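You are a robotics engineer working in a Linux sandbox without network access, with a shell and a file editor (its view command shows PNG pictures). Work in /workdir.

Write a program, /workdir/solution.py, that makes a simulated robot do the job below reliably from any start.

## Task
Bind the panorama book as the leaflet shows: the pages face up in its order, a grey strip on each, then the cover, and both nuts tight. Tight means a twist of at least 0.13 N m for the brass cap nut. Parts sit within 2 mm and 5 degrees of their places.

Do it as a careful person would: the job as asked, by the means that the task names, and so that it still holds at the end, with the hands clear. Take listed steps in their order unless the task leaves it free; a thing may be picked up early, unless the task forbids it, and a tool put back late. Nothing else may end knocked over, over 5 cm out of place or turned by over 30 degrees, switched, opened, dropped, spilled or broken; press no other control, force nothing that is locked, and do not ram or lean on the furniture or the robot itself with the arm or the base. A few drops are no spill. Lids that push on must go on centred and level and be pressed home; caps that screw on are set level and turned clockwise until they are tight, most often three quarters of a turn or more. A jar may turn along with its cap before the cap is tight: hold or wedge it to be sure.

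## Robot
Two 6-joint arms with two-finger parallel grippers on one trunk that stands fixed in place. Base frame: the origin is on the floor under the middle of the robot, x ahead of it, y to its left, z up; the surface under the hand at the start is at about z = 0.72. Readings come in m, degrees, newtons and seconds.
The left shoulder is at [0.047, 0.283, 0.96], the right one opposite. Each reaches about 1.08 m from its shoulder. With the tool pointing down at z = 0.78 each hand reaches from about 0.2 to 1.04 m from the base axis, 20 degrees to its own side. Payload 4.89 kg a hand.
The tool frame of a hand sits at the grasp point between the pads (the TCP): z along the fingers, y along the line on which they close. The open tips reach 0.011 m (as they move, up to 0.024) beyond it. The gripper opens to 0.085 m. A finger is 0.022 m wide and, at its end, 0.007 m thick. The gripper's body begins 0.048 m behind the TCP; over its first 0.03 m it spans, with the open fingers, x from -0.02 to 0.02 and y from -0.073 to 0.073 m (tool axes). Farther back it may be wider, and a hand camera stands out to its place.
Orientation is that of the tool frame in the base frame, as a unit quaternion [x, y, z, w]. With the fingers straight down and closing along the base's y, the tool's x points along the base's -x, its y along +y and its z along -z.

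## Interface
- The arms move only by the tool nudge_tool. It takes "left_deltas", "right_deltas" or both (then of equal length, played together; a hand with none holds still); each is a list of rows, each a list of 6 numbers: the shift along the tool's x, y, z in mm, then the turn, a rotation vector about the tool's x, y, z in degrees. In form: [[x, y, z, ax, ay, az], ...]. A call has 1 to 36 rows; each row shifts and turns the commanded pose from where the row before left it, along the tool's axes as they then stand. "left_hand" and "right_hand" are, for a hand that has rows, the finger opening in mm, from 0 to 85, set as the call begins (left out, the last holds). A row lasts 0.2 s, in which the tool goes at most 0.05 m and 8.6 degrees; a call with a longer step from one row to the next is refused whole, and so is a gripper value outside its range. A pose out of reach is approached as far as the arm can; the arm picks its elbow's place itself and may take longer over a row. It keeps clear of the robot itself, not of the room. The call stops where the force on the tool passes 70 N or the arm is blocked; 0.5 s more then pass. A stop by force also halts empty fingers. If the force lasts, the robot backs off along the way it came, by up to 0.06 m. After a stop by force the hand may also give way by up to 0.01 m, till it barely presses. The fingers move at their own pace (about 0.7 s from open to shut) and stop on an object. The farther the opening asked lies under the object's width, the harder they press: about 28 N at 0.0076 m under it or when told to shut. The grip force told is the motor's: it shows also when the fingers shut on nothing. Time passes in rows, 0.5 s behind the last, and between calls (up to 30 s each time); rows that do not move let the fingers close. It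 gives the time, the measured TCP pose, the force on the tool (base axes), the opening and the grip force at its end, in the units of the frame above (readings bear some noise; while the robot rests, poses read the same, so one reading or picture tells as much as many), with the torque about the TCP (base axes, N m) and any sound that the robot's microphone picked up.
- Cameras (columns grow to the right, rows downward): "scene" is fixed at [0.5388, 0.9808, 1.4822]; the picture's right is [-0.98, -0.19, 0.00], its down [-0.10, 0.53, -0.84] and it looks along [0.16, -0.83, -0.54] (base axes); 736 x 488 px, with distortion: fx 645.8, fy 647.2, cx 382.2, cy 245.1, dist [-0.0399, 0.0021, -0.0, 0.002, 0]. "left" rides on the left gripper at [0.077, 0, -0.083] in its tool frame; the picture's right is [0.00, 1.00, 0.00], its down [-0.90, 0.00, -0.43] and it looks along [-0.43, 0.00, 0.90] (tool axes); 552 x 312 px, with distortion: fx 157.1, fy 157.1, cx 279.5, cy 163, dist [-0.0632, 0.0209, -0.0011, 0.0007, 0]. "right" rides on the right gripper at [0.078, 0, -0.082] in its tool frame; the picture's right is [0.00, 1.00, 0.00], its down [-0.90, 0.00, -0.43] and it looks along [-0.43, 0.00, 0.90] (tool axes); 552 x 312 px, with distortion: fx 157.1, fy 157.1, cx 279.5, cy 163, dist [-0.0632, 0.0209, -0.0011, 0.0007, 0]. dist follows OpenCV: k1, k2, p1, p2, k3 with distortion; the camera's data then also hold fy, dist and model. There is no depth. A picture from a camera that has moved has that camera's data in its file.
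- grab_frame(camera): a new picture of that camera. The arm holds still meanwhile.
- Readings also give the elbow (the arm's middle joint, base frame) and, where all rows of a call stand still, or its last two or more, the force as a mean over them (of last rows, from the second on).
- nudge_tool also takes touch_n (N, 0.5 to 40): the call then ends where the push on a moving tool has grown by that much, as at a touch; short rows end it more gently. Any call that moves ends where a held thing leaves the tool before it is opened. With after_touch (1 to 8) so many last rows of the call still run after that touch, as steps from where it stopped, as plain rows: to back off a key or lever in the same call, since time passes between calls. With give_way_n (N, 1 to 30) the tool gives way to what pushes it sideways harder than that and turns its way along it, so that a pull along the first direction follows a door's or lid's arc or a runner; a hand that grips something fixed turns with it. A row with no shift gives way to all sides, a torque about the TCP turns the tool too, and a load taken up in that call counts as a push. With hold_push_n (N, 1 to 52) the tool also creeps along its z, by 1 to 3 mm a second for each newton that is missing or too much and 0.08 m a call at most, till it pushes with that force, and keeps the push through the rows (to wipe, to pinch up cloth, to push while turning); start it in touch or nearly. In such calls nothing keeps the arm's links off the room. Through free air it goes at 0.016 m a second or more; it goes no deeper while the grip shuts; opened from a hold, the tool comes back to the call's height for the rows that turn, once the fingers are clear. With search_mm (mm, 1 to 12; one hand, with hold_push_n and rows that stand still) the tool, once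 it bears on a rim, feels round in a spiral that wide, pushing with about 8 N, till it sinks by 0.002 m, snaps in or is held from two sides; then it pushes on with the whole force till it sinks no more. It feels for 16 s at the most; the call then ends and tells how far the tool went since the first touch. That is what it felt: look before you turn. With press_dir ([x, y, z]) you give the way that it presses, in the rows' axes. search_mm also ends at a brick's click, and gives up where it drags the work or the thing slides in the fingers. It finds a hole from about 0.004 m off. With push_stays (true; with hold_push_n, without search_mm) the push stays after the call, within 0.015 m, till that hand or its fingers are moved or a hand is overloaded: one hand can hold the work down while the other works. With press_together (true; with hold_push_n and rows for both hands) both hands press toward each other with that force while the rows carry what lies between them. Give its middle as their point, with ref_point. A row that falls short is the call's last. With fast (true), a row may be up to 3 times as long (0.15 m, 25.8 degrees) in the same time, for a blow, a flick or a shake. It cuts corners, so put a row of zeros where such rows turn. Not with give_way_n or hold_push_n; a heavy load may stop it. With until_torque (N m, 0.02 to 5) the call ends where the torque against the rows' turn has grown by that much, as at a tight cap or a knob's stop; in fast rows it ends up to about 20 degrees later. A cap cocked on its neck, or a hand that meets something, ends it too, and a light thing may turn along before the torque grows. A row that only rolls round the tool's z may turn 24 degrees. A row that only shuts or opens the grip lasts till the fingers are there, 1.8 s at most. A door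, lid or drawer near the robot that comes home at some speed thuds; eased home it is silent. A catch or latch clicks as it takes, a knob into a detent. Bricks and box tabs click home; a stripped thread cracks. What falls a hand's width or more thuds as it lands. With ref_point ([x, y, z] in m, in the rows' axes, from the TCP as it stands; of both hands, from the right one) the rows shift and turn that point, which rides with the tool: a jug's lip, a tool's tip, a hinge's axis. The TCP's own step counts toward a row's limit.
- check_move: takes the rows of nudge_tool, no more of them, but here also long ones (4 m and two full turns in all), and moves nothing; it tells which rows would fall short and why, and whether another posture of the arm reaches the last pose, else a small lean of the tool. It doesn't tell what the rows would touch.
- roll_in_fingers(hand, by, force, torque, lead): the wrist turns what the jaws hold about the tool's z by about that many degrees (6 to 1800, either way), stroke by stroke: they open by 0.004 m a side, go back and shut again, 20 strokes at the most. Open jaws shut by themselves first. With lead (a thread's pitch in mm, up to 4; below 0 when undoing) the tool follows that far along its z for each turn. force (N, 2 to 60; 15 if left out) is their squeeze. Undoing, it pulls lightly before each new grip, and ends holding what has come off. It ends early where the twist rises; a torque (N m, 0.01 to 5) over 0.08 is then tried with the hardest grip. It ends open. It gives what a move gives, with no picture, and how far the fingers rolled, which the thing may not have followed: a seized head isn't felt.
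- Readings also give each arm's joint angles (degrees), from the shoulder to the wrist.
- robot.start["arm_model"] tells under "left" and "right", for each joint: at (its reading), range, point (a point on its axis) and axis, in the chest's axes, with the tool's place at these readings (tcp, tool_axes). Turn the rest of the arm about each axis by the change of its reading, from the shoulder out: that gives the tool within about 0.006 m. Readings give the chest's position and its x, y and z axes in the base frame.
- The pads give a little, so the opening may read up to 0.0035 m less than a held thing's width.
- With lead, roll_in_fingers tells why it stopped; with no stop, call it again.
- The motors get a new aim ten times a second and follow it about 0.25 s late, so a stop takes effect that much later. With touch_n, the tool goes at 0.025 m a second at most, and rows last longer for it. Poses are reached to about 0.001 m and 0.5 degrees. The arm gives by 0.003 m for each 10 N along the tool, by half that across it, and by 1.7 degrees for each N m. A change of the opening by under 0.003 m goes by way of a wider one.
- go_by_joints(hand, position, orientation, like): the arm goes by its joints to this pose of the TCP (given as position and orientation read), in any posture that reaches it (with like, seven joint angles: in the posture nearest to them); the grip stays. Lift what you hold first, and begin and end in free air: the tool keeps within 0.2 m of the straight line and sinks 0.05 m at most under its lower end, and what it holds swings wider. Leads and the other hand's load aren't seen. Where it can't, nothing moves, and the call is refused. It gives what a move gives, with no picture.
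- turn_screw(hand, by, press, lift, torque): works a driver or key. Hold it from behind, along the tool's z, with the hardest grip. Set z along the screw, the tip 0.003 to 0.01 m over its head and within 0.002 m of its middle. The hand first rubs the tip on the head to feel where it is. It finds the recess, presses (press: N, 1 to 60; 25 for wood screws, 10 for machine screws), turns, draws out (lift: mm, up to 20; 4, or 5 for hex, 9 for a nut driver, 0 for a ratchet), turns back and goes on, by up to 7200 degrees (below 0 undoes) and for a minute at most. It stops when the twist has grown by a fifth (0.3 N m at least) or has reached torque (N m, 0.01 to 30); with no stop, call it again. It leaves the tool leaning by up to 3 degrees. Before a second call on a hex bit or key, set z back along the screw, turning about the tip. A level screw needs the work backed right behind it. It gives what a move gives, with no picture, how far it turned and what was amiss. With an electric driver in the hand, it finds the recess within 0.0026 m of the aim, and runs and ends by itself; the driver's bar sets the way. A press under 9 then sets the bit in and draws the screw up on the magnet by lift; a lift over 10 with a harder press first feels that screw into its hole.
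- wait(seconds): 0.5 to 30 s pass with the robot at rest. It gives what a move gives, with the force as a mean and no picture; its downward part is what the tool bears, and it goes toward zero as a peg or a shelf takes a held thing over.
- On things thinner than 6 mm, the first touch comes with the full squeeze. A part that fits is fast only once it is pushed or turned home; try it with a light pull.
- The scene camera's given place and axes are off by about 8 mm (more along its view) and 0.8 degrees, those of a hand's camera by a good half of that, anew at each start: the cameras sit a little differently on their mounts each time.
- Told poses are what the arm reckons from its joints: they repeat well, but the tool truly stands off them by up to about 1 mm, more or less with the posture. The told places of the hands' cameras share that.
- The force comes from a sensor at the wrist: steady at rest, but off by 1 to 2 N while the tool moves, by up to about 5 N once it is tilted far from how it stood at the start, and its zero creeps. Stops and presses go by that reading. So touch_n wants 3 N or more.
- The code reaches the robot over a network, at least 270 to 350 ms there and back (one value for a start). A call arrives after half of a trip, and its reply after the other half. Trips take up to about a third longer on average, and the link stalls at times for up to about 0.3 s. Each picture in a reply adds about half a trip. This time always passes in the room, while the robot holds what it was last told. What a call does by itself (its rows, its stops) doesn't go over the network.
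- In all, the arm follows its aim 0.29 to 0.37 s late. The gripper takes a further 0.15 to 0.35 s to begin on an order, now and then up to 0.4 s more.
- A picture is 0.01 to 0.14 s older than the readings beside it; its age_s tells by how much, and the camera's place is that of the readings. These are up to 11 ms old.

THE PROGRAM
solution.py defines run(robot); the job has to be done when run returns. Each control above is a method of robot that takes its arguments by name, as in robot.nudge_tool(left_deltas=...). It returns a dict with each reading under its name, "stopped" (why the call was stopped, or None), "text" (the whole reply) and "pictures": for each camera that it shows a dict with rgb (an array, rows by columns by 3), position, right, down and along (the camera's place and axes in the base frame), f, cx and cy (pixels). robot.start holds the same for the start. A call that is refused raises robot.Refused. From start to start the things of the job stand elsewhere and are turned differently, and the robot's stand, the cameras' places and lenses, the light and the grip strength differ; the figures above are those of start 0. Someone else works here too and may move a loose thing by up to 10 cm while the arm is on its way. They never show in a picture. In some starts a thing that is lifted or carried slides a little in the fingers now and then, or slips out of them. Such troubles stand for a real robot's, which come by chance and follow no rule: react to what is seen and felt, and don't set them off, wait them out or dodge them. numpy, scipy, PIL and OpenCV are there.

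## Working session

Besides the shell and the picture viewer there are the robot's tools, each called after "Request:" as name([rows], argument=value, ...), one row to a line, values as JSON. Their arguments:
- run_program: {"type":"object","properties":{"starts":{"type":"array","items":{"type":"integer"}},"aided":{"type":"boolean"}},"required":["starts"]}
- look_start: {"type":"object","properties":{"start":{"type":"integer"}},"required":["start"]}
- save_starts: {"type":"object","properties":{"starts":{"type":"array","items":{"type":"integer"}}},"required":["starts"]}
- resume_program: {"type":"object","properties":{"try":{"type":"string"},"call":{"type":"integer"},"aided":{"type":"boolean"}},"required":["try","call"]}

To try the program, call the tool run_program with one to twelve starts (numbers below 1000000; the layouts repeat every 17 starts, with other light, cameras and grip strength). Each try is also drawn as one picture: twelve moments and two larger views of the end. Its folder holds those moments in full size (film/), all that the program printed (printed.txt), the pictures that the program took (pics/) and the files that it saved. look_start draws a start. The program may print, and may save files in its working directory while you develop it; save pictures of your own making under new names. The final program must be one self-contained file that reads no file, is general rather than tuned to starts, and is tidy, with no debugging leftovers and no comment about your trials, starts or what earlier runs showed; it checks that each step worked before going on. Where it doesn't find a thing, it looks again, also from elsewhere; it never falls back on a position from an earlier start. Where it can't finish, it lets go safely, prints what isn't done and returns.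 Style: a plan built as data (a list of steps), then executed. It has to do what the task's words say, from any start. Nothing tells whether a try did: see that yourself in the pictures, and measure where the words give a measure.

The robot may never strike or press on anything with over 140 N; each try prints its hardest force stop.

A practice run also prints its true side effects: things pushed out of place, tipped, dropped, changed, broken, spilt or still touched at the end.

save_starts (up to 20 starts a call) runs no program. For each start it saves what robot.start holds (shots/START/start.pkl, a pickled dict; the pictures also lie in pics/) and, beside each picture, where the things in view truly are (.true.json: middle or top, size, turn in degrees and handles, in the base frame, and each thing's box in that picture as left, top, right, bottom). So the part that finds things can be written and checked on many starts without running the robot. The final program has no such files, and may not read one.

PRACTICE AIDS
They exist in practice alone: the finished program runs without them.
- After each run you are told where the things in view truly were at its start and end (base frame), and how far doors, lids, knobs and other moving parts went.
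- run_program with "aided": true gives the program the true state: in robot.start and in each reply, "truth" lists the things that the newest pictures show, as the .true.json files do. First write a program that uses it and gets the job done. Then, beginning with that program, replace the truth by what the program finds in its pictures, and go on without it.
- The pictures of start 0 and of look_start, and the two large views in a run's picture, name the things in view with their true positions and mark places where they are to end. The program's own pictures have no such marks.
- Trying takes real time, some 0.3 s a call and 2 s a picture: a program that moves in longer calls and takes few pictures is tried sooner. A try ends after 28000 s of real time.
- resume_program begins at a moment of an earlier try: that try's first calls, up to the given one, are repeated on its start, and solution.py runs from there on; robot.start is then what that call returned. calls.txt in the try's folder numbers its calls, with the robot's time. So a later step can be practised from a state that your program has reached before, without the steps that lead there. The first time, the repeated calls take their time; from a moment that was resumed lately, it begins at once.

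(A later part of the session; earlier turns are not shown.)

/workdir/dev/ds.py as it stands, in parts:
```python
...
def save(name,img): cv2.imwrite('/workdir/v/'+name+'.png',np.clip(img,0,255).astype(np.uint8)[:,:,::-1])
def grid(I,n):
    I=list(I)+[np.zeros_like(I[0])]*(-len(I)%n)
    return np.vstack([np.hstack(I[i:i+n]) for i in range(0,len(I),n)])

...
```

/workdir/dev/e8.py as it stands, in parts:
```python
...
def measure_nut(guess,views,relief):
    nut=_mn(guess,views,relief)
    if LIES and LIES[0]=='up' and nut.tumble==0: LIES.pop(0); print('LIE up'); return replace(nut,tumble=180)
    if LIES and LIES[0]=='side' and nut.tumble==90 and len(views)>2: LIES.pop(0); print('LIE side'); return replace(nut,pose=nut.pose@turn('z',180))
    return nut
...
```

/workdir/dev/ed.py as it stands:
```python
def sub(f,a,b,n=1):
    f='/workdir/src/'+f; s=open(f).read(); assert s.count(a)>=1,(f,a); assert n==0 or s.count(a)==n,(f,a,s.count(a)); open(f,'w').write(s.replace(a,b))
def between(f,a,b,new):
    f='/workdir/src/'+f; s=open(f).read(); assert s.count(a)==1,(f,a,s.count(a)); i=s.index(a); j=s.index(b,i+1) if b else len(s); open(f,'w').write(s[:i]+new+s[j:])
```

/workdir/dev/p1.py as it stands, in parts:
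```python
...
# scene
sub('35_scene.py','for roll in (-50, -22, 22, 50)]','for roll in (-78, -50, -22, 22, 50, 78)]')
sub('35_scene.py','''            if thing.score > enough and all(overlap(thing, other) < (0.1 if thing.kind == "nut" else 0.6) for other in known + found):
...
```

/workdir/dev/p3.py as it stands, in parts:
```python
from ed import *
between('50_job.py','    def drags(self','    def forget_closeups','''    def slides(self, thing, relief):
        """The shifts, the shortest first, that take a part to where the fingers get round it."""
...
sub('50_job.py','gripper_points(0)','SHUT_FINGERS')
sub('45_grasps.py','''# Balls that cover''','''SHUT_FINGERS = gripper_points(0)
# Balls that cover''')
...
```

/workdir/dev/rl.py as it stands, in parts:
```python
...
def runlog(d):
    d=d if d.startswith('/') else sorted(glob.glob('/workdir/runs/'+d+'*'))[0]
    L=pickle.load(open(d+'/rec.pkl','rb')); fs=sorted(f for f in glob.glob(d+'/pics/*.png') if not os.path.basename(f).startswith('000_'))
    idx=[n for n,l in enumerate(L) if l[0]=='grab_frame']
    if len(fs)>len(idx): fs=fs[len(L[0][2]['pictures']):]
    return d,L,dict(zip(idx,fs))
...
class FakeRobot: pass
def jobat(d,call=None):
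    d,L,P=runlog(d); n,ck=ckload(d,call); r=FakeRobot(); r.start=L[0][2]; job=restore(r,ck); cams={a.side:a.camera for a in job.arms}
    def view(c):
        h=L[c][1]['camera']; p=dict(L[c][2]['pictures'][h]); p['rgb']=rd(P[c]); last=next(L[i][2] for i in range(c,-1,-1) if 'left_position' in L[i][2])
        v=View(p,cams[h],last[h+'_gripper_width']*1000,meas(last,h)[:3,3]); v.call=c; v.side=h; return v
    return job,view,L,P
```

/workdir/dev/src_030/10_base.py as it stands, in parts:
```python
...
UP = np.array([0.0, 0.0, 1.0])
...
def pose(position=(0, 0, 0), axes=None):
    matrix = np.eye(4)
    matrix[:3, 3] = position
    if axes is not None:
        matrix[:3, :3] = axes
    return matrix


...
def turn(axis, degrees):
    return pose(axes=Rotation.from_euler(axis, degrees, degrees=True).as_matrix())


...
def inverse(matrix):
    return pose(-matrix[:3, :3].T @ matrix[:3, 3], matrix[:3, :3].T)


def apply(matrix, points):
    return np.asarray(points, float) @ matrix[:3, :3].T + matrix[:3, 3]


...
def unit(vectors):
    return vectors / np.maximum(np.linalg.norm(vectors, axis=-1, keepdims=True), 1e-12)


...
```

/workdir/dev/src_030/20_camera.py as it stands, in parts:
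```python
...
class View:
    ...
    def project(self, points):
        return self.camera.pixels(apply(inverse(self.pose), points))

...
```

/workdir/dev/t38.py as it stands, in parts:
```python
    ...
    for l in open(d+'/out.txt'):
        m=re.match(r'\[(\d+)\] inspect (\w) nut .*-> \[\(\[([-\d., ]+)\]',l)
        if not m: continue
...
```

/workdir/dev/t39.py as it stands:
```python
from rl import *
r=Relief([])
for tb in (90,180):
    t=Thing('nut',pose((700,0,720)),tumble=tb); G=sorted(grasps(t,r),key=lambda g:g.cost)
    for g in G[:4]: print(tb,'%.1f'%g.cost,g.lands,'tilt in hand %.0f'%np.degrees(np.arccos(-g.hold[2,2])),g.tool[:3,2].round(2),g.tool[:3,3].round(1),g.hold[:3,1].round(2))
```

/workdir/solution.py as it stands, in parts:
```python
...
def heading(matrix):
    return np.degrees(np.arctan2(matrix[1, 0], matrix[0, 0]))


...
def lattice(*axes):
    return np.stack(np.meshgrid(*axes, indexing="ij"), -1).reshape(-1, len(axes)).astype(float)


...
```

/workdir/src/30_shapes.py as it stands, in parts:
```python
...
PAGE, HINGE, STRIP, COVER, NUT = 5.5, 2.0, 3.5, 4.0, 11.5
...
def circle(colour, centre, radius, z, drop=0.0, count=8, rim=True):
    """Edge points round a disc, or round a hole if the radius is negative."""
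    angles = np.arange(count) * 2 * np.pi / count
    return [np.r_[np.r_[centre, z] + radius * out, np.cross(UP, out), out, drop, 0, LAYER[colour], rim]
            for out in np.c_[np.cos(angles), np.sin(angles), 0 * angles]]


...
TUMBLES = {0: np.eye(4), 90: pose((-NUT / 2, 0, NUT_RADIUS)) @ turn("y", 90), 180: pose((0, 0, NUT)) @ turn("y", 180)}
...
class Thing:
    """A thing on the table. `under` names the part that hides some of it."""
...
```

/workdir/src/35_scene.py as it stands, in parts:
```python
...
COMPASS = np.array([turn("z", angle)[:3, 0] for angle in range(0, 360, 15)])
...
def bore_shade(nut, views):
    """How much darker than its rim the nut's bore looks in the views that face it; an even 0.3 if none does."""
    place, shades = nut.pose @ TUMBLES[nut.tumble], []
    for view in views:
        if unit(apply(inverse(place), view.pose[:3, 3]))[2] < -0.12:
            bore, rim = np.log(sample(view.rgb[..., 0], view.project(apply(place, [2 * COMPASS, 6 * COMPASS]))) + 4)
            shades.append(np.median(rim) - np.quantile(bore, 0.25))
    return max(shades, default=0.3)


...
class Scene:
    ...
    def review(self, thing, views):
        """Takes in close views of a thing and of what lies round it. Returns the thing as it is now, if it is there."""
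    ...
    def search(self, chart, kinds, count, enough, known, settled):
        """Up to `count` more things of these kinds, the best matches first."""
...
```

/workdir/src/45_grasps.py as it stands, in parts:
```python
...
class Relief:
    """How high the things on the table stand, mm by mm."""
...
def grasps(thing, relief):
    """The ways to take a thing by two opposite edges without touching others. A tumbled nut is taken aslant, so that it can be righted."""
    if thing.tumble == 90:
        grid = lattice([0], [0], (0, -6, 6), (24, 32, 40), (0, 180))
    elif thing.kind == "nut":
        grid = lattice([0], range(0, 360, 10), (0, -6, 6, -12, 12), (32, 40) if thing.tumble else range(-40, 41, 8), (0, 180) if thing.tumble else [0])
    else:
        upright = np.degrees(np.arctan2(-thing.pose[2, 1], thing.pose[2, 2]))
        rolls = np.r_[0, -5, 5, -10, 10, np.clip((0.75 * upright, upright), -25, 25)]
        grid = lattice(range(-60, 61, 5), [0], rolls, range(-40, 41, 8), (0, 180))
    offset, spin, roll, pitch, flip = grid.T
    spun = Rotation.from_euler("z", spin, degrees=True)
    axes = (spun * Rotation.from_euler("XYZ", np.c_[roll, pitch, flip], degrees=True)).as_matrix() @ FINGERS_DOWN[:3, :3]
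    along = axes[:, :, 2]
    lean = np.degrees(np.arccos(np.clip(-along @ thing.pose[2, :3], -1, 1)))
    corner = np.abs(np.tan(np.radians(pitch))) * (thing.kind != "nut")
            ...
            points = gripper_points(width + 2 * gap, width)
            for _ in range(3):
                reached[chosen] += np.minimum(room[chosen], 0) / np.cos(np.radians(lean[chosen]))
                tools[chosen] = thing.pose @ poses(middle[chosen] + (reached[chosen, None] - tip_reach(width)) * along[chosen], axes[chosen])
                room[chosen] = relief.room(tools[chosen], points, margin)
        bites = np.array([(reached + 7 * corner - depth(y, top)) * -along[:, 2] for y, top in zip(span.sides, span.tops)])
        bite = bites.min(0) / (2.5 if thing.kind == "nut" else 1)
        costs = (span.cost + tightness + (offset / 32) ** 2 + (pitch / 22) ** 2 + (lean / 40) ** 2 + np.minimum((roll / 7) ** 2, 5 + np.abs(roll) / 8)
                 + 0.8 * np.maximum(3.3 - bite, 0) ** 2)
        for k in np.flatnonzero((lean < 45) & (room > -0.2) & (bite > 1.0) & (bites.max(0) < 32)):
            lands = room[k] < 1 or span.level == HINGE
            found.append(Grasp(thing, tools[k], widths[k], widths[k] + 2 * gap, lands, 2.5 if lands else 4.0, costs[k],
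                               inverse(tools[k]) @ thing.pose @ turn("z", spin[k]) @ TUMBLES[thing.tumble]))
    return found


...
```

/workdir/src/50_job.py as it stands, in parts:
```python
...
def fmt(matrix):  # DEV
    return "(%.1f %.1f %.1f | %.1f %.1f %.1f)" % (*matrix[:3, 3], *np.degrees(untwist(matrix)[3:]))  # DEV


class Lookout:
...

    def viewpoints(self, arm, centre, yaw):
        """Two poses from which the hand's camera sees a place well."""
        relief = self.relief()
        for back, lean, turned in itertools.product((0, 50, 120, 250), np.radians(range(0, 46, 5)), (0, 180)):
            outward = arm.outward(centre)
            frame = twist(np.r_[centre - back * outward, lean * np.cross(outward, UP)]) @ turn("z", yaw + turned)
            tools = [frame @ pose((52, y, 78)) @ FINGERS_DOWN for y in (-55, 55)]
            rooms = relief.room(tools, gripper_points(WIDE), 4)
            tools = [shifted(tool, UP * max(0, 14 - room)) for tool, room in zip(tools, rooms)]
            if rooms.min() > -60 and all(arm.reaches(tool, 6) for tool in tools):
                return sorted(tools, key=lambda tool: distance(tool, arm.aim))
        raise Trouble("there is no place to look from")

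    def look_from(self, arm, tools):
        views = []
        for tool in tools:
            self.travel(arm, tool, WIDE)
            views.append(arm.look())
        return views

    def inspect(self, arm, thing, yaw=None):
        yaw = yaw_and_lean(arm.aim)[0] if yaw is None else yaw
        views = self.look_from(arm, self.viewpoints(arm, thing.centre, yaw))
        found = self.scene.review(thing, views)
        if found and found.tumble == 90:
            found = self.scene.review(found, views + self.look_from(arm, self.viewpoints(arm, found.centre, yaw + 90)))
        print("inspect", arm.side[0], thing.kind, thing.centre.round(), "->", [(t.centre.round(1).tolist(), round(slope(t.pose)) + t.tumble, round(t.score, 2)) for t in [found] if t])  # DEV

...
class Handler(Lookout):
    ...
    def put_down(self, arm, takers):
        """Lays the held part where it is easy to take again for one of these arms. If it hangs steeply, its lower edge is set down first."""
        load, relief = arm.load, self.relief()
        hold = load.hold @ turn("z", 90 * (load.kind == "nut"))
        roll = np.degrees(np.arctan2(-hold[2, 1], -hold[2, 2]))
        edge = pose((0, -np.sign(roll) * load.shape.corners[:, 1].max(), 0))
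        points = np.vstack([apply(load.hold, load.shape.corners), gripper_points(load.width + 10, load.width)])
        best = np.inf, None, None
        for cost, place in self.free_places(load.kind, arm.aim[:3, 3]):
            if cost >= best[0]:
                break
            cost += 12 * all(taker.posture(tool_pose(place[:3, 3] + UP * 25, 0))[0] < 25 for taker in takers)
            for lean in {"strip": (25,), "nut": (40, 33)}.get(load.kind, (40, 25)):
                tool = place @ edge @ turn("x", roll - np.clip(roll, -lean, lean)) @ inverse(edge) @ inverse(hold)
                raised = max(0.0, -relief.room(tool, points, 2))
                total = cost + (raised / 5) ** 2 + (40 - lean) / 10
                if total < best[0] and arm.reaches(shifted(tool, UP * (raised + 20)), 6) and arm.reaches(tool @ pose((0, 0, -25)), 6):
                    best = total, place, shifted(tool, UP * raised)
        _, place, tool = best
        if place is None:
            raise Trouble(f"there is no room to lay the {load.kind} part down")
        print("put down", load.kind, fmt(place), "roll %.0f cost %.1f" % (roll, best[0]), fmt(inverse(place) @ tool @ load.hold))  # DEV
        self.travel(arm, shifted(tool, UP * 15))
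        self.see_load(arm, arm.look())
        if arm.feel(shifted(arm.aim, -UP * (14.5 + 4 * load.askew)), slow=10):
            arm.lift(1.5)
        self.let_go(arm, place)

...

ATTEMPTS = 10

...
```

```bash
cd /workdir/dev; for s in 36 39 47 60; do echo "--- $s"; grep -vE 'held|home|survey|book|wedged' ../runs/031_start$s/out.txt | cut -c1-165; done
```

```text
--- 36
[51] == step thread red
[51] == step {'do': 'tumble_test'}
[56]    nut gap -0.3 ['0.939 0.30', '0.939 0.01', '0.911 -0.62', '0.911 -0.09']
[56] LIE up
[56] inspect l nut [933. 109. 726.] -> [([934.9, 108.1, 725.7], 180, 0.98)]
[56] pick nut left (934.9 108.1 720.0 | 0.0 0.0 6.8) 0.98 cost 4.7 w 18/28 True (-12.0 0.0 -15.0 | -0.0 -148.0 -0.0)
[59]   last look (0.2 -0.6 0.0 | 0.0 0.0 0.0) 1.00 0.97
[61]   touch (-0.1 0.4 0.3 | 0.1 -0.0 0.0) growth 0.6
[62]   press (0.3 0.3 0.5 | 0.1 0.1 0.0) [-1.5  0.   4.5] short 0.1
[63]   grip 18.0 13.9 (1.0 0.3 0.4 | 0.1 0.3 -0.1) [0.4 1.  4.7]
[65] put down nut (830.0 120.0 720.0 | 0.0 0.0 0.0) roll 148 cost 4.6 (-0.0 -11.8 12.1 | 82.3 82.3 -59.8)
[76]    nut gap 0.7 ['0.958 0.30', '0.958 0.95', '0.915 -0.02', '0.915 -0.35']
[76] inspect l nut [830. 120. 726.] -> [([830.9, 122.5, 725.8], 180, 0.98)]
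[76] pick nut left (830.9 122.5 720.0 | 0.0 0.0 3.0) 0.98 cost 4.6 w 18/28 True (-11.9 -0.0 -14.9 | 0.0 -148.0 0.0)
[78]   last look (0.2 0.1 0.0 | 0.0 0.0 0.0) 1.00 0.96
[80]   touch (1.3 -0.3 1.2 | -0.1 -0.4 0.1) growth 0.6
[81]   press (1.4 -0.3 1.4 | -0.1 -0.2 0.1) [-0.6  1.6  5.1] short -0.8
[82]   grip 17.7 13.6 (1.5 -0.3 0.9 | 0.1 -0.2 0.0) [0.6 0.  5.2]
[84] put down nut (815.0 120.0 720.0 | 0.0 0.0 0.0) roll 148 cost 4.0 (0.0 -11.8 12.1 | 82.3 82.3 -59.8)
[95]    nut gap 2.7 ['0.910 0.30', '0.910 -0.24', '0.956 0.12', '0.956 0.04']
[99]    nut gap 1.9 ['0.887 0.30', '0.887 -0.22', '0.954 0.18', '0.954 0.09']
[99] LIE side
[99] inspect l nut [815. 120. 726.] -> [([817.0, 106.3, 725.7], 90, 0.95)]
[99] pick nut left (817.0 106.3 720.0 | -0.0 -0.0 -96.2) 0.95 cost 4.7 w 18/21 True (-17.9 -0.0 14.5 | 0.0 -66.0 0.0)
[101]   last look (0.0 0.0 0.0 | 0.0 0.0 0.0) 1.00 0.98
[107]   touch (-0.7 -0.4 -3.4 | 0.1 -0.0 0.0) growth 0.1
[108]   press (-0.7 -0.5 -3.3 | -0.1 -0.0 -0.0) [-0.2 -1.3  3.6] short 3.4
[108] TROUBLE the fingers came down on something
[113]    nut gap 2.0 ['0.873 0.30', '0.873 -0.25', '0.923 0.08', '0.923 0.30']
[117]    nut gap 2.1 ['0.887 0.30', '0.887 -0.20', '0.938 0.08', '0.938 0.36']
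[117] inspect l nut [817. 106. 726.] -> [([816.3, 105.7, 725.7], 90, 0.93)]
[117] pick nut left (816.3 105.7 720.0 | -0.0 -0.0 -96.8) 0.93 cost 4.7 w 18/21 True (-17.9 -0.0 14.5 | -0.0 -66.0 -0.0)
[119]   last look (0.0 0.0 0.0 | 0.0 0.0 0.0) 1.00 0.98
[127]   touch (-0.7 0.1 -3.4 | -0.2 0.2 -0.1) growth 0.1
[128]   press (-0.6 0.0 -3.2 | -0.3 0.2 -0.2) [-0.8 -0.8  5.2] short 3.4
[128] TROUBLE the fingers came down on something
[133]    nut gap 1.7 ['0.866 0.30', '0.866 -0.32', '0.915 0.06', '0.915 0.30']
[137]    nut gap 1.9 ['0.888 0.30', '0.888 -0.27', '0.937 0.06', '0.937 0.22']
[137] inspect l nut [816. 106. 726.] -> [([816.2, 105.7, 725.7], 90, 0.93)]
[137] pick nut left (816.2 105.7 720.0 | -0.0 -0.0 -97.0) 0.93 cost 4.7 w 18/21 True (-17.9 -0.0 14.5 | -0.0 -66.0 -0.0)
[139]   last look (0.0 0.0 0.0 | 0.0 0.0 0.0) 1.00 0.97
[143]   touch (-0.4 0.1 -3.1 | -0.2 0.2 0.0) growth 0.1
[144]   press (-0.4 -0.0 -3.0 | -0.5 0.1 0.1) [-1.2 -0.6  4.8] short 3.1
[144] TROUBLE the fingers came down on something
[149]    nut gap 1.7 ['0.870 0.30', '0.870 -0.31', '0.919 0.02', '0.919 0.30']
[153]    nut gap 2.0 ['0.886 0.30', '0.886 -0.27', '0.936 0.12', '0.936 0.27']
[153] inspect l nut [816. 106. 726.] -> [([816.3, 105.6, 725.8], 90, 0.91)]
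[153] pick nut left (816.3 105.6 720.0 | -0.0 -0.0 -97.2) 0.91 cost 8.2 w 18/20 True (-17.9 0.0 14.5 | -0.0 -66.0 -0.0)
[155]   last look (0.0 0.0 0.0 | 0.0 0.0 0.0) 1.00 0.98
[159]   touch (0.2 -0.4 -3.2 | 0.2 -0.1 0.0) growth 0.1
[160]   press (0.1 -0.5 -3.0 | 0.1 -0.1 -0.2) [-0.5 -0.7  5.1] short 3.1
[160] TROUBLE the fingers came down on something
[165]    nut gap 1.4 ['0.869 0.30', '0.869 -0.32', '0.914 0.00', '0.914 0.30']
[169]    nut gap 1.9 ['0.885 0.30', '0.885 -0.27', '0.936 0.10', '0.936 0.45']
[169] inspect l nut [816. 106. 726.] -> [([816.3, 105.7, 725.8], 90, 0.93)]
[169] pick nut left (816.3 105.7 720.0 | -0.0 -0.0 -97.7) 0.93 cost 8.2 w 18/20 True (-17.9 -0.0 14.5 | -0.0 -66.0 -0.0)
[171]   last look (0.0 0.0 0.0 | 0.0 0.0 0.0) 1.00 0.98
[175]   touch (-0.1 -0.3 -3.2 | -0.1 -0.2 0.1) growth 0.1
[176]   press (-0.0 0.2 -3.0 | -0.3 -0.2 0.1) [-2.1 -1.6  4.7] short 3.1
[176] TROUBLE the fingers came down on something
[178] Stopped: the fingers came down on something. Not done: tumble_test
--- 39
[43] == step thread red
[43] == step {'do': 'tumble_test'}
[47]    nut gap 0.3 ['0.968 0.30', '0.968 0.07', '0.942 -0.38', '0.942 0.30']
[47] LIE up
[47] inspect r nut [865. -72. 726.] -> [([865.7, -71.4, 725.8], 180, 0.97)]
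[47] pick nut right (865.7 -71.4 720.0 | 0.0 0.0 -1.0) 0.97 cost 4.6 w 18/28 True (-11.9 0.0 -14.9 | -0.0 -148.0 -0.0)
[49]   last look (-0.8 -0.7 0.0 | 0.0 0.0 0.0) 1.00 0.94
[51]   touch (-0.1 -0.8 0.5 | -0.0 -0.2 0.1) growth 0.6
[52]   press (-0.1 -0.9 0.4 | -0.0 -0.2 0.1) [-3.8  0.5  5.1] short 0.1
[53]   grip 17.7 21.5 (0.2 -0.6 0.2 | -0.1 -0.0 0.1) [-1.8 -1.6  4.6]
[55] put down nut (757.4 -159.2 728.0 | 0.0 0.0 90.1) roll 148 cost 4.0 (0.0 -11.8 12.1 | 82.3 82.3 -59.8)
[66]    nut gap 0.7 ['0.896 0.30', '0.896 -0.25', '0.947 0.01', '0.947 0.40']
[70]    nut gap 0.7 ['0.867 0.30', '0.867 -0.19', '0.937 0.37', '0.937 0.02']
[70] LIE side
[70] inspect r nut [ 757. -159.  734.] -> [([772.4, -161.9, 733.7], 90, 0.96)]
[70] pick nut right (772.4 -161.9 728.0 | 0.0 0.0 4.8) 0.96 cost 2.0 w 18/28 True (-17.6 0.0 14.4 | -0.0 -66.0 0.0)
[72]   last look (0.0 0.0 0.0 | 0.0 0.0 0.0) 1.00 0.95
[74]   touch (-0.6 0.7 0.4 | -0.1 -0.2 -0.0) growth 0.6
[75]   press (-0.6 0.8 0.5 | -0.1 -0.4 -0.0) [ 1.4 -1.1  4.8] short 0.1
[76]   grip 18.0 20.6 (-0.8 0.9 -0.2 | -0.0 -0.3 -0.1) [ 1.3 -0.8  5.2]
[78] put down nut (757.4 -159.2 728.0 | 0.0 0.0 90.1) roll 66 cost 2.6 (0.0 -0.9 4.3 | 20.4 20.4 -88.3)
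[89]    nut gap 0.2 ['0.970 0.30', '0.970 1.44', '0.925 -0.14', '0.925 0.30']
[89] inspect r nut [ 757. -159.  734.] -> [([756.8, -159.7, 733.7], 180, 0.98)]
[89] pick nut right (756.8 -159.7 728.0 | 0.0 0.0 93.7) 0.98 cost 4.6 w 18/28 True (-11.9 0.0 -14.9 | 0.0 -148.0 -0.0)
[91]   last look (-0.9 0.3 0.0 | 0.0 0.0 0.0) 1.00 0.57
[93]   touch (0.8 -0.9 1.0 | -0.0 -0.4 0.1) growth 0.6
[94]   press (0.8 -1.0 1.0 | -0.0 0.1 0.1) [-1.5  1.   2.7] short -0.5
[95]   grip 17.2 15.6 (1.1 -1.0 0.8 | -0.1 -0.0 0.1) [-3.5  1.2  5.8]
[97] put down nut (747.4 -159.2 728.0 | 0.0 0.0 90.1) roll 148 cost 3.0 (0.0 -11.8 12.1 | 82.3 82.3 -59.8)
[108]    nut gap 0.8 ['0.890 0.30', '0.890 -0.21', '0.940 0.43', '0.940 0.03']
[112]    nut gap 0.5 ['0.867 0.30', '0.867 -0.23', '0.940 0.44', '0.940 0.04']
[112] inspect r nut [ 747. -159.  734.] -> [([761.6, -156.5, 733.8], 90, 0.96)]
[112] pick nut right (761.6 -156.5 728.0 | 0.0 0.0 6.8) 0.96 cost 2.0 w 18/28 True (-17.6 -0.0 14.4 | -0.0 -66.0 -0.0)
[114]   last look (0.0 0.0 0.0 | 0.0 0.0 0.0) 1.00 0.95
[116]   touch (-0.6 0.4 0.0 | -0.1 0.2 0.1) growth 0.6
[117]   press (-0.6 0.4 0.2 | -0.1 -0.1 0.1) [ 0.6 -1.6  4.4] short 0.4
[118]   grip 18.0 17.9 (-0.1 0.8 -0.1 | -0.1 -0.2 -0.0) [-0.7  0.7  5.4]
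[120] put down nut (757.4 -159.2 728.0 | 0.0 0.0 90.1) roll 66 cost 2.6 (0.0 -0.9 4.9 | 20.4 20.4 -88.3)
[131]    nut gap 0.1 ['0.912 0.30', '0.912 0.00', '0.882 -0.26', '0.882 -0.51']
[131] inspect r nut [ 757. -159.  734.] -> [([756.4, -159.8, 733.8], 0, 0.98)]
[131] pick nut right (756.4 -159.8 728.0 | 0.0 0.0 93.9) 0.98 cost 0.0 w 18/28 False (-0.0 -0.0 27.2 | 0.0 -0.0 0.0)
[133]   last look (-0.7 -0.7 0.0 | 0.0 0.0 0.0) 1.00 0.96
[136]   no touch (0.3 -1.0 -0.5 | 0.1 0.1 0.1) growth 0.6
[137]   grip 18.0 17.8 (0.3 -1.0 -0.4 | 0.1 0.1 0.1) [-0.5  0.2  0.8]
[139] DONE righted []
[139] put down nut (757.4 -159.2 728.0 | 0.0 0.0 90.1) roll 0 cost 2.5 (-0.0 -0.0 -0.0 | 0.0 0.0 -90.0)
--- 47
[51] == step thread red
[51] == step {'do': 'tumble_test'}
[55]    nut gap 1.3 ['0.929 0.30', '0.929 0.03', '0.902 -0.62', '0.902 -0.03']
[55] LIE up
[55] inspect r nut [ 940. -112.  726.] -> [([941.7, -113.4, 725.8], 180, 0.98)]
[55] pick nut right (941.7 -113.4 720.0 | 0.0 0.0 0.2) 0.98 cost 4.6 w 18/28 True (-11.9 0.0 -14.9 | 0.0 -148.0 0.0)
[57]   last look (0.1 0.3 0.0 | 0.0 0.0 0.0) 1.00 0.97
[59]   touch (1.1 -0.4 0.3 | 0.0 -0.2 -0.3) growth 0.6
[60]   press (1.6 -0.4 0.6 | -0.1 -0.1 0.0) [-0.5 -1.7  5.1] short 0.0
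[61]   grip 17.8 22.2 (1.8 -0.6 0.2 | -0.1 0.1 -0.1) [1.2 0.3 4.7]
[63] put down nut (905.0 -120.0 720.0 | 0.0 0.0 90.0) roll 148 cost 4.1 (0.0 -11.8 12.1 | 82.3 82.3 -59.8)
[74]    nut gap 2.0 ['0.885 0.30', '0.885 -0.23', '0.968 0.30', '0.968 0.20']
[79]    nut gap 2.1 ['0.882 0.30', '0.882 -0.18', '0.953 0.13', '0.953 0.43']
[79] LIE side
[79] inspect r nut [ 905. -120.  726.] -> [([917.0, -121.6, 725.7], 90, 0.92)]
[112] TROUBLE found no nut part that can be taken
[146] TROUBLE found no nut part that can be taken
[180] TROUBLE found no nut part that can be taken
[214] TROUBLE found no nut part that can be taken
[248] TROUBLE found no nut part that can be taken
[249] Stopped: found no nut part that can be taken. Not done: tumble_test
--- 60
[51] == step thread red
[51] == step {'do': 'tumble_test'}
[56]    nut gap -0.4 ['0.980 0.30', '0.980 -0.00', '0.951 0.30', '0.951 0.19']
[56] LIE up
[56] inspect l nut [958.  21. 726.] -> [([961.3, 21.6, 725.8], 180, 0.97)]
[56] pick nut left (961.3 21.6 720.0 | 0.0 0.0 6.0) 0.97 cost 4.6 w 18/28 True (-11.9 0.0 -14.9 | 0.0 -148.0 0.0)
[58]   last look (-0.1 -0.5 0.0 | 0.0 0.0 0.0) 1.00 0.81
[60]   touch (0.0 0.2 1.3 | 0.1 0.4 0.0) growth 0.6
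[61]   press (0.8 0.5 1.6 | 0.0 0.4 -0.0) [-3.3  1.7  3.3] short -1.0
[62]   grip 18.1 16.7 (1.6 0.4 1.7 | 0.0 0.2 -0.1) [-2.3  2.7  4.5]
[64] put down nut (905.0 -120.0 720.0 | 0.0 0.0 90.0) roll 148 cost 5.0 (0.0 -11.8 12.1 | 82.3 82.3 -59.8)
[76]    nut gap 1.2 ['0.868 0.30', '0.868 -0.35', '0.959 0.30', '0.959 0.15']
[81]    nut gap 0.9 ['0.860 0.30', '0.860 -0.26', '0.932 0.11', '0.932 0.34']
[81] LIE side
[81] inspect r nut [ 905. -120.  726.] -> [([918.5, -120.9, 725.8], 90, 0.97)]
[114] TROUBLE found no nut part that can be taken
[148] TROUBLE found no nut part that can be taken
[182] TROUBLE found no nut part that can be taken
[216] TROUBLE found no nut part that can be taken
[250] TROUBLE found no nut part that can be taken
[251] Stopped: found no nut part that can be taken. Not done: tumble_test
```

```bash
cd /workdir/dev; cat > t40.py <<'EOF'
from rl import *
import re
I=[]
for run,c in [x.split(':') for x in sys.argv[1:]]:
    d,L,P=runlog(run); job,view,L,P=jobat(run); c=int(c)
    cs=[i for i in P if i<=c][-4:]; V=[view(i) for i in cs]
    l=[l for l in open(d+'/out.txt') if l.startswith('[%d] inspect'%c)][0]; x=np.array(eval('['+re.search(r'-> \[\(\[([-\d., ]+)\]',l)[1]+']'))
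    job.scene.things=[t for t in job.scene.things if t.kind!='nut']
    n=measure_nut(Thing('nut',pose(x-UP*NUT/2)),V,Relief(job.scene.everything)); print(fmt(n.pose))
    for v in V:
        p=v.project(n.centre); k=5; im=cv2.getRectSubPix(v.rgb,(36,36),tuple(map(float,p))); im=cv2.resize(im,None,fx=k,fy=k,interpolation=cv2.INTER_CUBIC)
        im=(255*(np.clip(im,0,255)/255.)**0.75).astype(np.uint8)
        for fl,col in ((0,(0,255,255)),(180,(255,0,255))):
            pl=n.pose@turn('z',fl)@TUMBLES[90]; s=unit(apply(inverse(pl),v.pose[:3,3]))[2]
            if s<0:
                for q in v.project(apply(pl,np.r_[3*COMPASS[::4],9*COMPASS[::2]])): cv2.circle(im,tuple(((q-p+18)*k).astype(int)),1,col,-1)
                cv2.putText(im,'%s:%d %.2f'%(run[-2:],v.call,s),(2,12),0,0.42,col,1)
        I.append(im)
save('a',grid(I,8))
EOF
python3 t40.py 031_start36:99 031_start36:117 031_start39:70 031_start39:112 031_start47:79 031_start60:81
```

```text
   nut gap 1.8 ['0.886 0.30', '0.886 -0.22', '0.953 0.18', '0.953 0.10']
(817.0 106.3 720.0 | 0.0 0.0 84.5)
   nut gap 2.1 ['0.886 0.30', '0.886 -0.20', '0.938 0.07', '0.938 0.36']
(816.3 105.7 720.0 | -0.0 -0.0 -96.7)
   nut gap 0.6 ['0.867 0.30', '0.867 -0.19', '0.938 0.03', '0.938 0.39']
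(772.4 -161.9 728.0 | 0.0 0.0 176.9)
   nut gap 0.5 ['0.867 0.30', '0.867 -0.23', '0.940 0.44', '0.940 0.04']
(761.6 -156.5 728.0 | 0.0 0.0 6.8)
   nut gap 2.1 ['0.882 0.30', '0.882 -0.17', '0.953 0.10', '0.953 0.38']
(917.0 -121.6 720.0 | -0.0 -0.0 -179.9)
   nut gap 1.0 ['0.860 0.30', '0.860 -0.26', '0.932 0.11', '0.932 0.33']
(918.5 -120.9 720.0 | 0.0 0.0 176.0)
```

View /workdir/v/a.png

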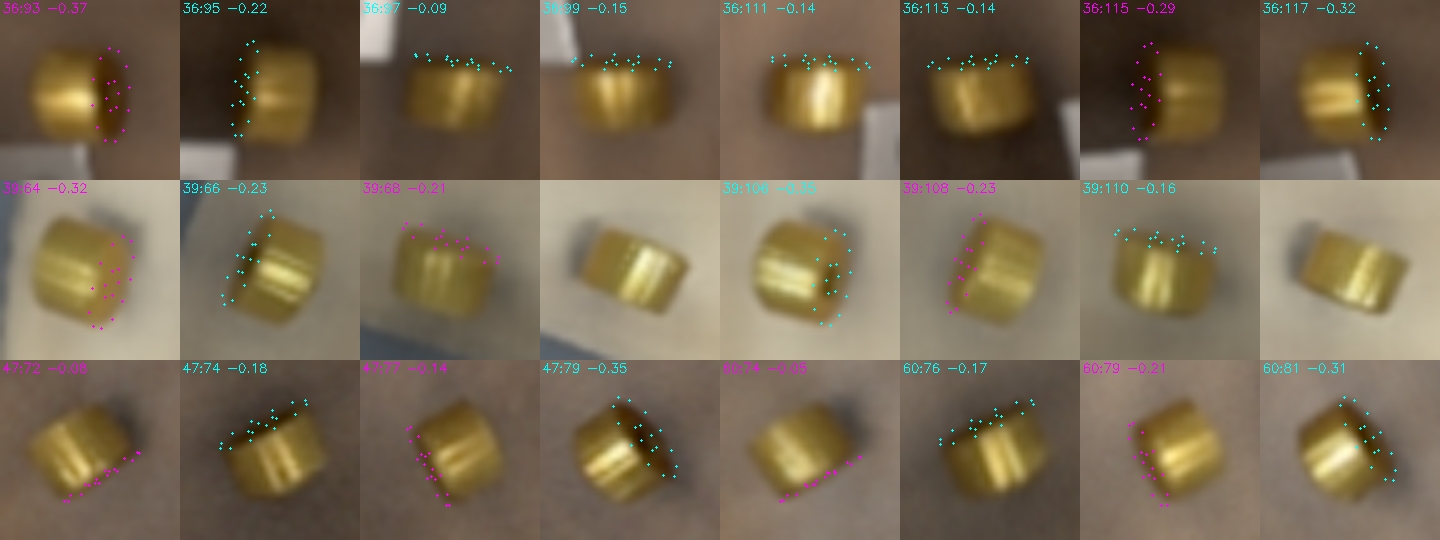

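```bash
cd /workdir/dev; cat > p4.py <<'EOF'
from ed import *
sub('50_job.py','def viewpoints(self, arm, centre, yaw):','def viewpoints(self, arm, centre, yaw, spread=55):')
sub('50_job.py','for y in (-55, 55)]','for y in (-spread, spread)]')
sub('50_job.py','''            found = self.scene.review(found, views + self.look_from(arm, self.viewpoints(arm, found.centre, yaw + 90)))
''','''            ends = self.viewpoints(arm, found.centre, heading(found.pose) + 90, 115)
            found = self.scene.review(found, views + self.look_from(arm, ends))
''')
sub('35_scene.py','[2] < -0.12:','[2] < -0.25:')
between('45_grasps.py','''    if thing.tumble == 90:''','''    else:
        upright''','''    if thing.kind == "nut":
        spins = [0] if thing.tumble == 90 else range(0, 360, 10)
        grid = lattice([0], spins, (0, -6, 6, -12, 12), range(-40, 41, 8), (0, 180) if thing.tumble else [0])
''')
sub('45_grasps.py','''                 + 0.8 * np.maximum(3.3 - bite, 0) ** 2)''','''                 + 0.8 * np.maximum(3.3 - bite, 0) ** 2 + bool(thing.tumble) * (40 - pitch) / 5)''')
sub('50_job.py','''[0] < 25 for taker in takers)''','''[0] < (140 if abs(roll) > 80 else 25) for taker in takers)''')
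EOF
python3 p4.py; python3 t39.py;  python3 mk.py e8.py; sed -i 's/^ATTEMPTS = 10/ATTEMPTS = 4/' ../solution.py
```

```text
90 5.2 True tilt in hand 66 [-0.41  0.   -0.91] [708.6   0.  746.6] [0. 1. 0.]
90 5.2 True tilt in hand 66 [-0.41  0.   -0.91] [708.6  -0.  746.6] [-0. -1.  0.]
90 5.5 True tilt in hand 74 [-0.28  0.   -0.96] [705.5   0.  746.6] [0. 1. 0.]
90 5.5 True tilt in hand 74 [-0.28  0.   -0.96] [705.5  -0.  746.6] [-0. -1.  0.]
180 5.2 True tilt in hand 156 [ 0.14 -0.38 -0.91] [697.1   8.1 746.6] [-0.  1. -0.]
180 5.2 True tilt in hand 156 [ 0.2  -0.35 -0.91] [695.7   7.5 746.6] [-0.  1. -0.]
180 5.2 True tilt in hand 156 [ 0.2  -0.35 -0.91] [695.7   7.5 746.6] [-0. -1. -0.]
180 5.2 True tilt in hand 156 [ 0.35  0.2  -0.91] [692.5  -4.3 746.6] [-0.  1. -0.]
```

Request:
run_program(starts=[36,47,60], aided=true)

```text
start 36: the program ran to its end; ended at 273 s after 114 calls; force stops 0; side effects: none; picture: runs/032_start36/film.png
truly, at the start (base frame, m): red album page middle [0.877, 0.312, 0.74], turned 2.0 degrees; spacer strip middle [0.694, 0.055, 0.739], turned -3.0 degrees; yellow album page middle [0.677, -0.109, 0.742], turned -23.0 degrees; spacer strip middle [0.691, 0.008, 0.739], turned -3.0 degrees; green album page middle [0.661, 0.27, 0.74], turned -96.0 degrees; spacer strip middle [0.907, 0.163, 0.722], turned 94.0 degrees; blue album page middle [0.884, -0.307, 0.74], turned 76.0 degrees; spacer strip middle [0.685, -0.084, 0.739], turned -8.0 degrees; purple album page middle [0.748, 0.261, 0.74], turned -96.0 degrees; spacer strip middle [0.917, -0.016, 0.722], turned 76.0 degrees; front album cover middle [0.697, -0.283, 0.735], turned 176.0 degrees; brass cap nut middle [0.861, 0.132, 0.726],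 turned -73.0 degrees; brass cap nut middle [0.935, 0.108, 0.726], turned 54.0 degrees; cover rest middle [0.771, -0.287, 0.728], turned -108.0 degrees; strip rest middle [0.688, -0.039, 0.728], turned -3.0 degrees; page rest middle [0.748, 0.261, 0.728], turned -96.0 degrees
truly, at the end (base frame, m): red album page middle [0.877, 0.312, 0.74], turned 2.0 degrees; spacer strip middle [0.694, 0.055, 0.739], turned -3.0 degrees; yellow album page middle [0.677, -0.109, 0.742], turned -23.0 degrees; spacer strip middle [0.691, 0.008, 0.739], turned -3.0 degrees; green album page middle [0.661, 0.27, 0.74], turned -96.0 degrees; spacer strip middle [0.907, 0.163, 0.722], turned 94.0 degrees; spacer strip middle [0.685, -0.084, 0.739], turned -8.0 degrees; purple album page middle [0.748, 0.261, 0.74], turned -96.0 degrees; spacer strip middle [0.917, -0.016, 0.722], turned 76.0 degrees; front album cover middle [0.697, -0.283, 0.735], turned 176.0 degrees; brass cap nut middle [0.861, 0.132, 0.726], turned -73.0 degrees; brass cap nut middle [0.782, 0.164, 0.726], turned 140.0 degrees; back album cover middle [0.84, 0.0, 0.757], turned -90.0 degrees; page rest middle [0.748, 0.261, 0.728], turned -96.0 degrees; strip rest middle [0.688, -0.039, 0.728], turned -3.0 degrees; album leaflet middle [1.12, -0.035, 0.853], turned -92.0 degrees
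NE righted []
[107] put down nut (785.0 135.0 720.0 | 0.0 0.0 0.0) roll -180 cost 6.6 (-0.0 15.9 14.6 | -104.1 -104.1 -37.9)
[114] The book is bound.
 real 383 cpu 36

start 47: the program ran to its end; ended at 284 s after 118 calls; force stops 0; side effects: none; picture: runs/032_start47/film.png
truly, at the start (base frame, m): red album page middle [0.68, -0.016, 0.742], turned 60.0 degrees; spacer strip middle [0.64, 0.024, 0.737], turned 167.0 degrees; yellow album page middle [0.697, -0.165, 0.74], turned -169.0 degrees; spacer strip middle [0.631, -0.062, 0.738], turned 33.0 degrees; green album page middle [0.872, 0.093, 0.737], turned -18.0 degrees; spacer strip middle [0.92, 0.004, 0.728], turned 106.0 degrees; blue album page middle [0.871, -0.244, 0.732], turned -95.0 degrees; spacer strip middle [0.679, -0.12, 0.739], turned 3.0 degrees; purple album page middle [0.698, 0.214, 0.737], turned -149.0 degrees; spacer strip middle [0.718, -0.445, 0.73], turned -137.0 degrees; front album cover middle [0.656, -0.319, 0.737], turned 21.0 degrees; brass cap nut middle [0.995, 0.124, 0.726], turned 89.0 degrees; brass cap nut middle [0.941, -0.113, 0.726], turned 12.0 degrees; page rest middle [0.755, 0.185, 0.728], turned -90.0 degrees; cover rest middle [0.748, -0.339, 0.728], turned -72.0 degrees; strip rest middle [0.678, -0.073, 0.728], turned 2.0 degrees
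truly, at the end (base frame, m): red album page middle [0.68, -0.016, 0.742], turned 60.0 degrees; spacer strip middle [0.64, 0.024, 0.737], turned 167.0 degrees; yellow album page middle [0.697, -0.165, 0.74], turned -169.0 degrees; spacer strip middle [0.631, -0.062, 0.738], turned 33.0 degrees; green album page middle [0.872, 0.093, 0.737], turned -18.0 degrees; spacer strip middle [0.92, 0.004, 0.728], turned 106.0 degrees; blue album page middle [0.872, -0.244, 0.732], turned -95.0 degrees; spacer strip middle [0.679, -0.12, 0.739], turned 3.0 degrees; purple album page middle [0.698, 0.214, 0.737], turned -149.0 degrees; spacer strip middle [0.718, -0.445, 0.73], turned -137.0 degrees; front album cover middle [0.656, -0.319, 0.737], turned 21.0 degrees; brass cap nut middle [0.995, 0.124, 0.726], turned 89.0 degrees; brass cap nut middle [0.773, -0.285, 0.734], turned 9.0 degrees; cover rest middle [0.748, -0.339, 0.728], turned -72.0 degrees; strip rest middle [0.678, -0.073, 0.728], turned 2.0 degrees; back album cover middle [0.84, -0.05, 0.757], turned -90.0 degrees
ighted []
[110] put down nut (780.8 -307.3 728.0 | -0.0 -0.0 -162.3) roll 180 cost 5.6 (-0.0 -15.9 14.6 | 104.1 104.1 -37.9)
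[118] The book is bound.
 real 398 cpu 33

start 60: the program ran to its end; ended at 292 s after 114 calls; force stops 0; side effects: none; picture: runs/032_start60/film.png
truly, at the start (base frame, m): red album page middle [0.928, 0.201, 0.723], turned -85.0 degrees; spacer strip middle [0.862, 0.114, 0.737], turned 81.0 degrees; yellow album page middle [0.87, -0.364, 0.74], turned -151.0 degrees; spacer strip middle [0.698, -0.003, 0.739], turned 0.0 degrees; green album page middle [0.673, 0.156, 0.737], turned -94.0 degrees; spacer strip middle [0.853, -0.212, 0.733], turned 24.0 degrees; blue album page middle [0.662, -0.051, 0.738], turned -2.0 degrees; spacer strip middle [0.871, -0.325, 0.73], turned 152.0 degrees; purple album page middle [0.759, 0.14, 0.739], turned -80.0 degrees; spacer strip middle [0.942, -0.159, 0.722], turned -104.0 degrees; front album cover middle [0.67, -0.271, 0.739], turned -99.0 degrees; brass cap nut middle [0.915, -0.047, 0.726], turned 151.0 degrees; brass cap nut middle [0.961, 0.022, 0.726], turned 70.0 degrees; cover rest middle [0.757, -0.285, 0.728], turned -99.0 degrees; strip rest middle [0.698, -0.05, 0.728], turned 0.0 degrees; page rest middle [0.754, 0.185, 0.728], turned -90.0 degrees
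truly, at the end (base frame, m): red album page middle [0.928, 0.201, 0.723], turned -85.0 degrees; spacer strip middle [0.862, 0.114, 0.737], turned 81.0 degrees; yellow album page middle [0.87, -0.364, 0.74], turned -151.0 degrees; spacer strip middle [0.698, -0.003, 0.739], turned 0.0 degrees; green album page middle [0.673, 0.156, 0.737], turned -94.0 degrees; spacer strip middle [0.853, -0.212, 0.733], turned 24.0 degrees; blue album page middle [0.662, -0.051, 0.738], turned -2.0 degrees; spacer strip middle [0.871, -0.325, 0.73], turned 152.0 degrees; purple album page middle [0.759, 0.14, 0.739], turned -80.0 degrees; spacer strip middle [0.942, -0.159, 0.722], turned -104.0 degrees; front album cover middle [0.67, -0.271, 0.739], turned -99.0 degrees; brass cap nut middle [0.915, -0.047, 0.726], turned 151.0 degrees; brass cap nut middle [0.763, -0.241, 0.734], turned -156.0 degrees; cover rest middle [0.757, -0.285, 0.728], turned -99.0 degrees; strip rest middle [0.698, -0.05, 0.728], turned 0.0 degrees; back album cover middle [0.84, -0.05, 0.757], turned -90.0 degrees
E righted []
[107] put down nut (759.2 -266.9 728.0 | 0.0 0.0 170.7) roll 180 cost 5.6 (-0.0 -15.9 14.6 | 104.1 104.1 -37.9)
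[114] The book is bound.
 real 402 cpu 45
```

```bash
cd /workdir/dev; for s in 36 47 60; do echo "--- $s"; grep -vE 'held|home|survey|book|wedged|touch|press|grip|last look' ../runs/032_start$s/out.txt | cut -c1-150; done
```

```text
--- 36
[51] == step thread red
[51] == step {'do': 'tumble_test'}
[56]    nut gap -0.3 ['0.948 0.30', '0.948 0.01', '0.919 -0.54', '0.919 0.30']
[56] LIE up
[56] inspect l nut [934. 108. 726.] -> [([935.2, 108.4, 725.7], 180, 0.98)]
[56] pick nut left (935.2 108.4 720.0 | 0.0 0.0 7.3) 0.98 cost 5.2 w 18/28 True (-8.6 -0.0 -15.1 | -0.0 -156.0 -0.0)
[65] put down nut (800.0 150.0 720.0 | 0.0 0.0 0.0) roll 156 cost 5.5 (0.0 -12.9 13.1 | 88.0 88.0 -55.0)
[76]    nut gap 2.7 ['0.919 0.30', '0.919 -0.23', '0.958 0.30', '0.958 0.06']
[80]    nut gap 2.9 ['0.914 0.30', '0.914 -0.11', '0.965 0.69', '0.965 0.04']
[80] LIE side
[80] inspect l nut [800. 150. 726.] -> [([799.7, 136.8, 725.7], 90, 0.81)]
[80] pick nut left (799.7 136.8 720.0 | -0.0 -0.0 -93.6) 0.81 cost 5.2 w 18/28 True (-17.6 0.0 14.4 | 0.0 -66.0 0.0)
[88] put down nut (800.0 135.0 720.0 | 0.0 0.0 90.0) roll 66 cost 3.6 (0.0 -0.9 5.6 | 20.4 20.4 -88.3)
[99]    nut gap 1.4 ['0.980 0.30', '0.980 0.96', '0.953 -0.30', '0.953 0.30']
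[99] inspect l nut [800. 135. 726.] -> [([796.9, 136.5, 725.8], 180, 0.99)]
[99] pick nut left (796.9 136.5 720.0 | 0.0 0.0 89.6) 0.99 cost 8.0 w 18/28 False (0.0 -0.0 -15.7 | 0.0 180.0 -0.0)
[107] DONE righted []
[107] put down nut (785.0 135.0 720.0 | 0.0 0.0 0.0) roll -180 cost 6.6 (-0.0 15.9 14.6 | -104.1 -104.1 -37.9)
--- 47
[51] == step thread red
[51] == step {'do': 'tumble_test'}
[55]    nut gap 1.1 ['0.933 0.30', '0.933 0.02', '0.901 -0.60', '0.901 0.30']
[55] LIE up
[55] inspect r nut [ 940. -112.  726.] -> [([941.5, -113.4, 725.7], 180, 0.98)]
[55] pick nut right (941.5 -113.4 720.0 | 0.0 0.0 0.3) 0.98 cost 5.2 w 18/28 True (-8.6 0.0 -15.1 | -0.0 -156.0 -0.0)
[63] put down nut (780.8 -307.3 728.0 | -0.0 -0.0 -162.3) roll 156 cost 5.5 (0.0 -12.9 13.1 | 88.0 88.0 -55.0)
[76]    nut gap 1.9 ['0.898 0.30', '0.898 -0.29', '0.956 0.06', '0.956 0.30']
[80]    nut gap 3.6 ['0.872 0.30', '0.872 0.06', '0.938 1.20', '0.938 0.05']
[80] LIE side
[80] inspect r nut [ 781. -307.  734.] -> [([776.0, -295.8, 733.7], 90, 0.91)]
[80] pick nut right (776.0 -295.8 728.0 | 0.0 0.0 112.1) 0.91 cost 5.2 w 18/28 True (-17.6 -0.0 14.4 | -0.0 -66.0 -0.0)
[90] put down nut (780.8 -307.3 728.0 | -0.0 -0.0 -162.3) roll 66 cost 2.6 (-0.0 -0.9 3.9 | 20.4 20.4 -88.3)
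[102]    nut gap 0.8 ['0.987 0.30', '0.987 1.37', '0.951 0.30', '0.951 -0.40']
[102] inspect r nut [ 781. -307.  734.] -> [([780.6, -308.4, 733.7], 180, 0.98)]
[102] pick nut right (780.6 -308.4 728.0 | -0.0 -0.0 -164.1) 0.98 cost 8.0 w 18/28 False (0.0 -0.0 -15.7 | -0.0 180.0 -0.0)
[110] DONE righted []
[110] put down nut (780.8 -307.3 728.0 | -0.0 -0.0 -162.3) roll 180 cost 5.6 (-0.0 -15.9 14.6 | 104.1 104.1 -37.9)
--- 60
[51] == step thread red
[51] == step {'do': 'tumble_test'}
[56]    nut gap -0.8 ['0.977 0.30', '0.977 -0.01', '0.945 0.30', '0.945 0.11']
[56] LIE up
[56] inspect l nut [958.  22. 726.] -> [([961.0, 21.5, 725.7], 180, 0.98)]
[56] pick nut left (961.0 21.5 720.0 | 0.0 0.0 6.2) 0.98 cost 5.2 w 18/28 True (-8.6 0.0 -15.1 | 0.0 -156.0 -0.0)
[64] put down nut (800.0 -180.0 720.0 | 0.0 0.0 30.0) roll 156 cost 6.7 (0.0 -12.9 13.1 | 88.0 88.0 -55.0)
[76]    nut gap 2.2 ['0.899 0.30', '0.899 -0.08', '0.956 0.30', '0.956 0.06']
[80]    nut gap 3.2 ['0.882 0.30', '0.882 -0.08', '0.950 0.69', '0.950 0.08']
[80] LIE side
[80] inspect r nut [ 800. -180.  726.] -> [([806.9, -193.3, 725.8], 90, 0.83)]
[80] pick nut right (806.9 -193.3 720.0 | 0.0 0.0 -59.7) 0.83 cost 6.3 w 18/24 True (-17.6 0.0 11.3 | -0.0 -74.0 -0.0)
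[88] put down nut (759.2 -266.9 728.0 | 0.0 0.0 170.7) roll 74 cost 3.2 (-0.0 -1.5 7.7 | 26.6 26.6 -87.1)
[99]    nut gap 0.6 ['0.986 0.30', '0.986 1.07', '0.955 -0.22', '0.955 0.30']
[99] inspect r nut [ 759. -267.  734.] -> [([758.0, -268.9, 733.7], 180, 0.98)]
[99] pick nut right (758.0 -268.9 728.0 | 0.0 0.0 179.6) 0.98 cost 8.0 w 18/28 False (-0.0 -0.0 -15.7 | 180.0 0.0 -0.0)
[107] DONE righted []
[107] put down nut (759.2 -266.9 728.0 | 0.0 0.0 170.7) roll 180 cost 5.6 (-0.0 -15.9 14.6 | 104.1 104.1 -37.9)
```

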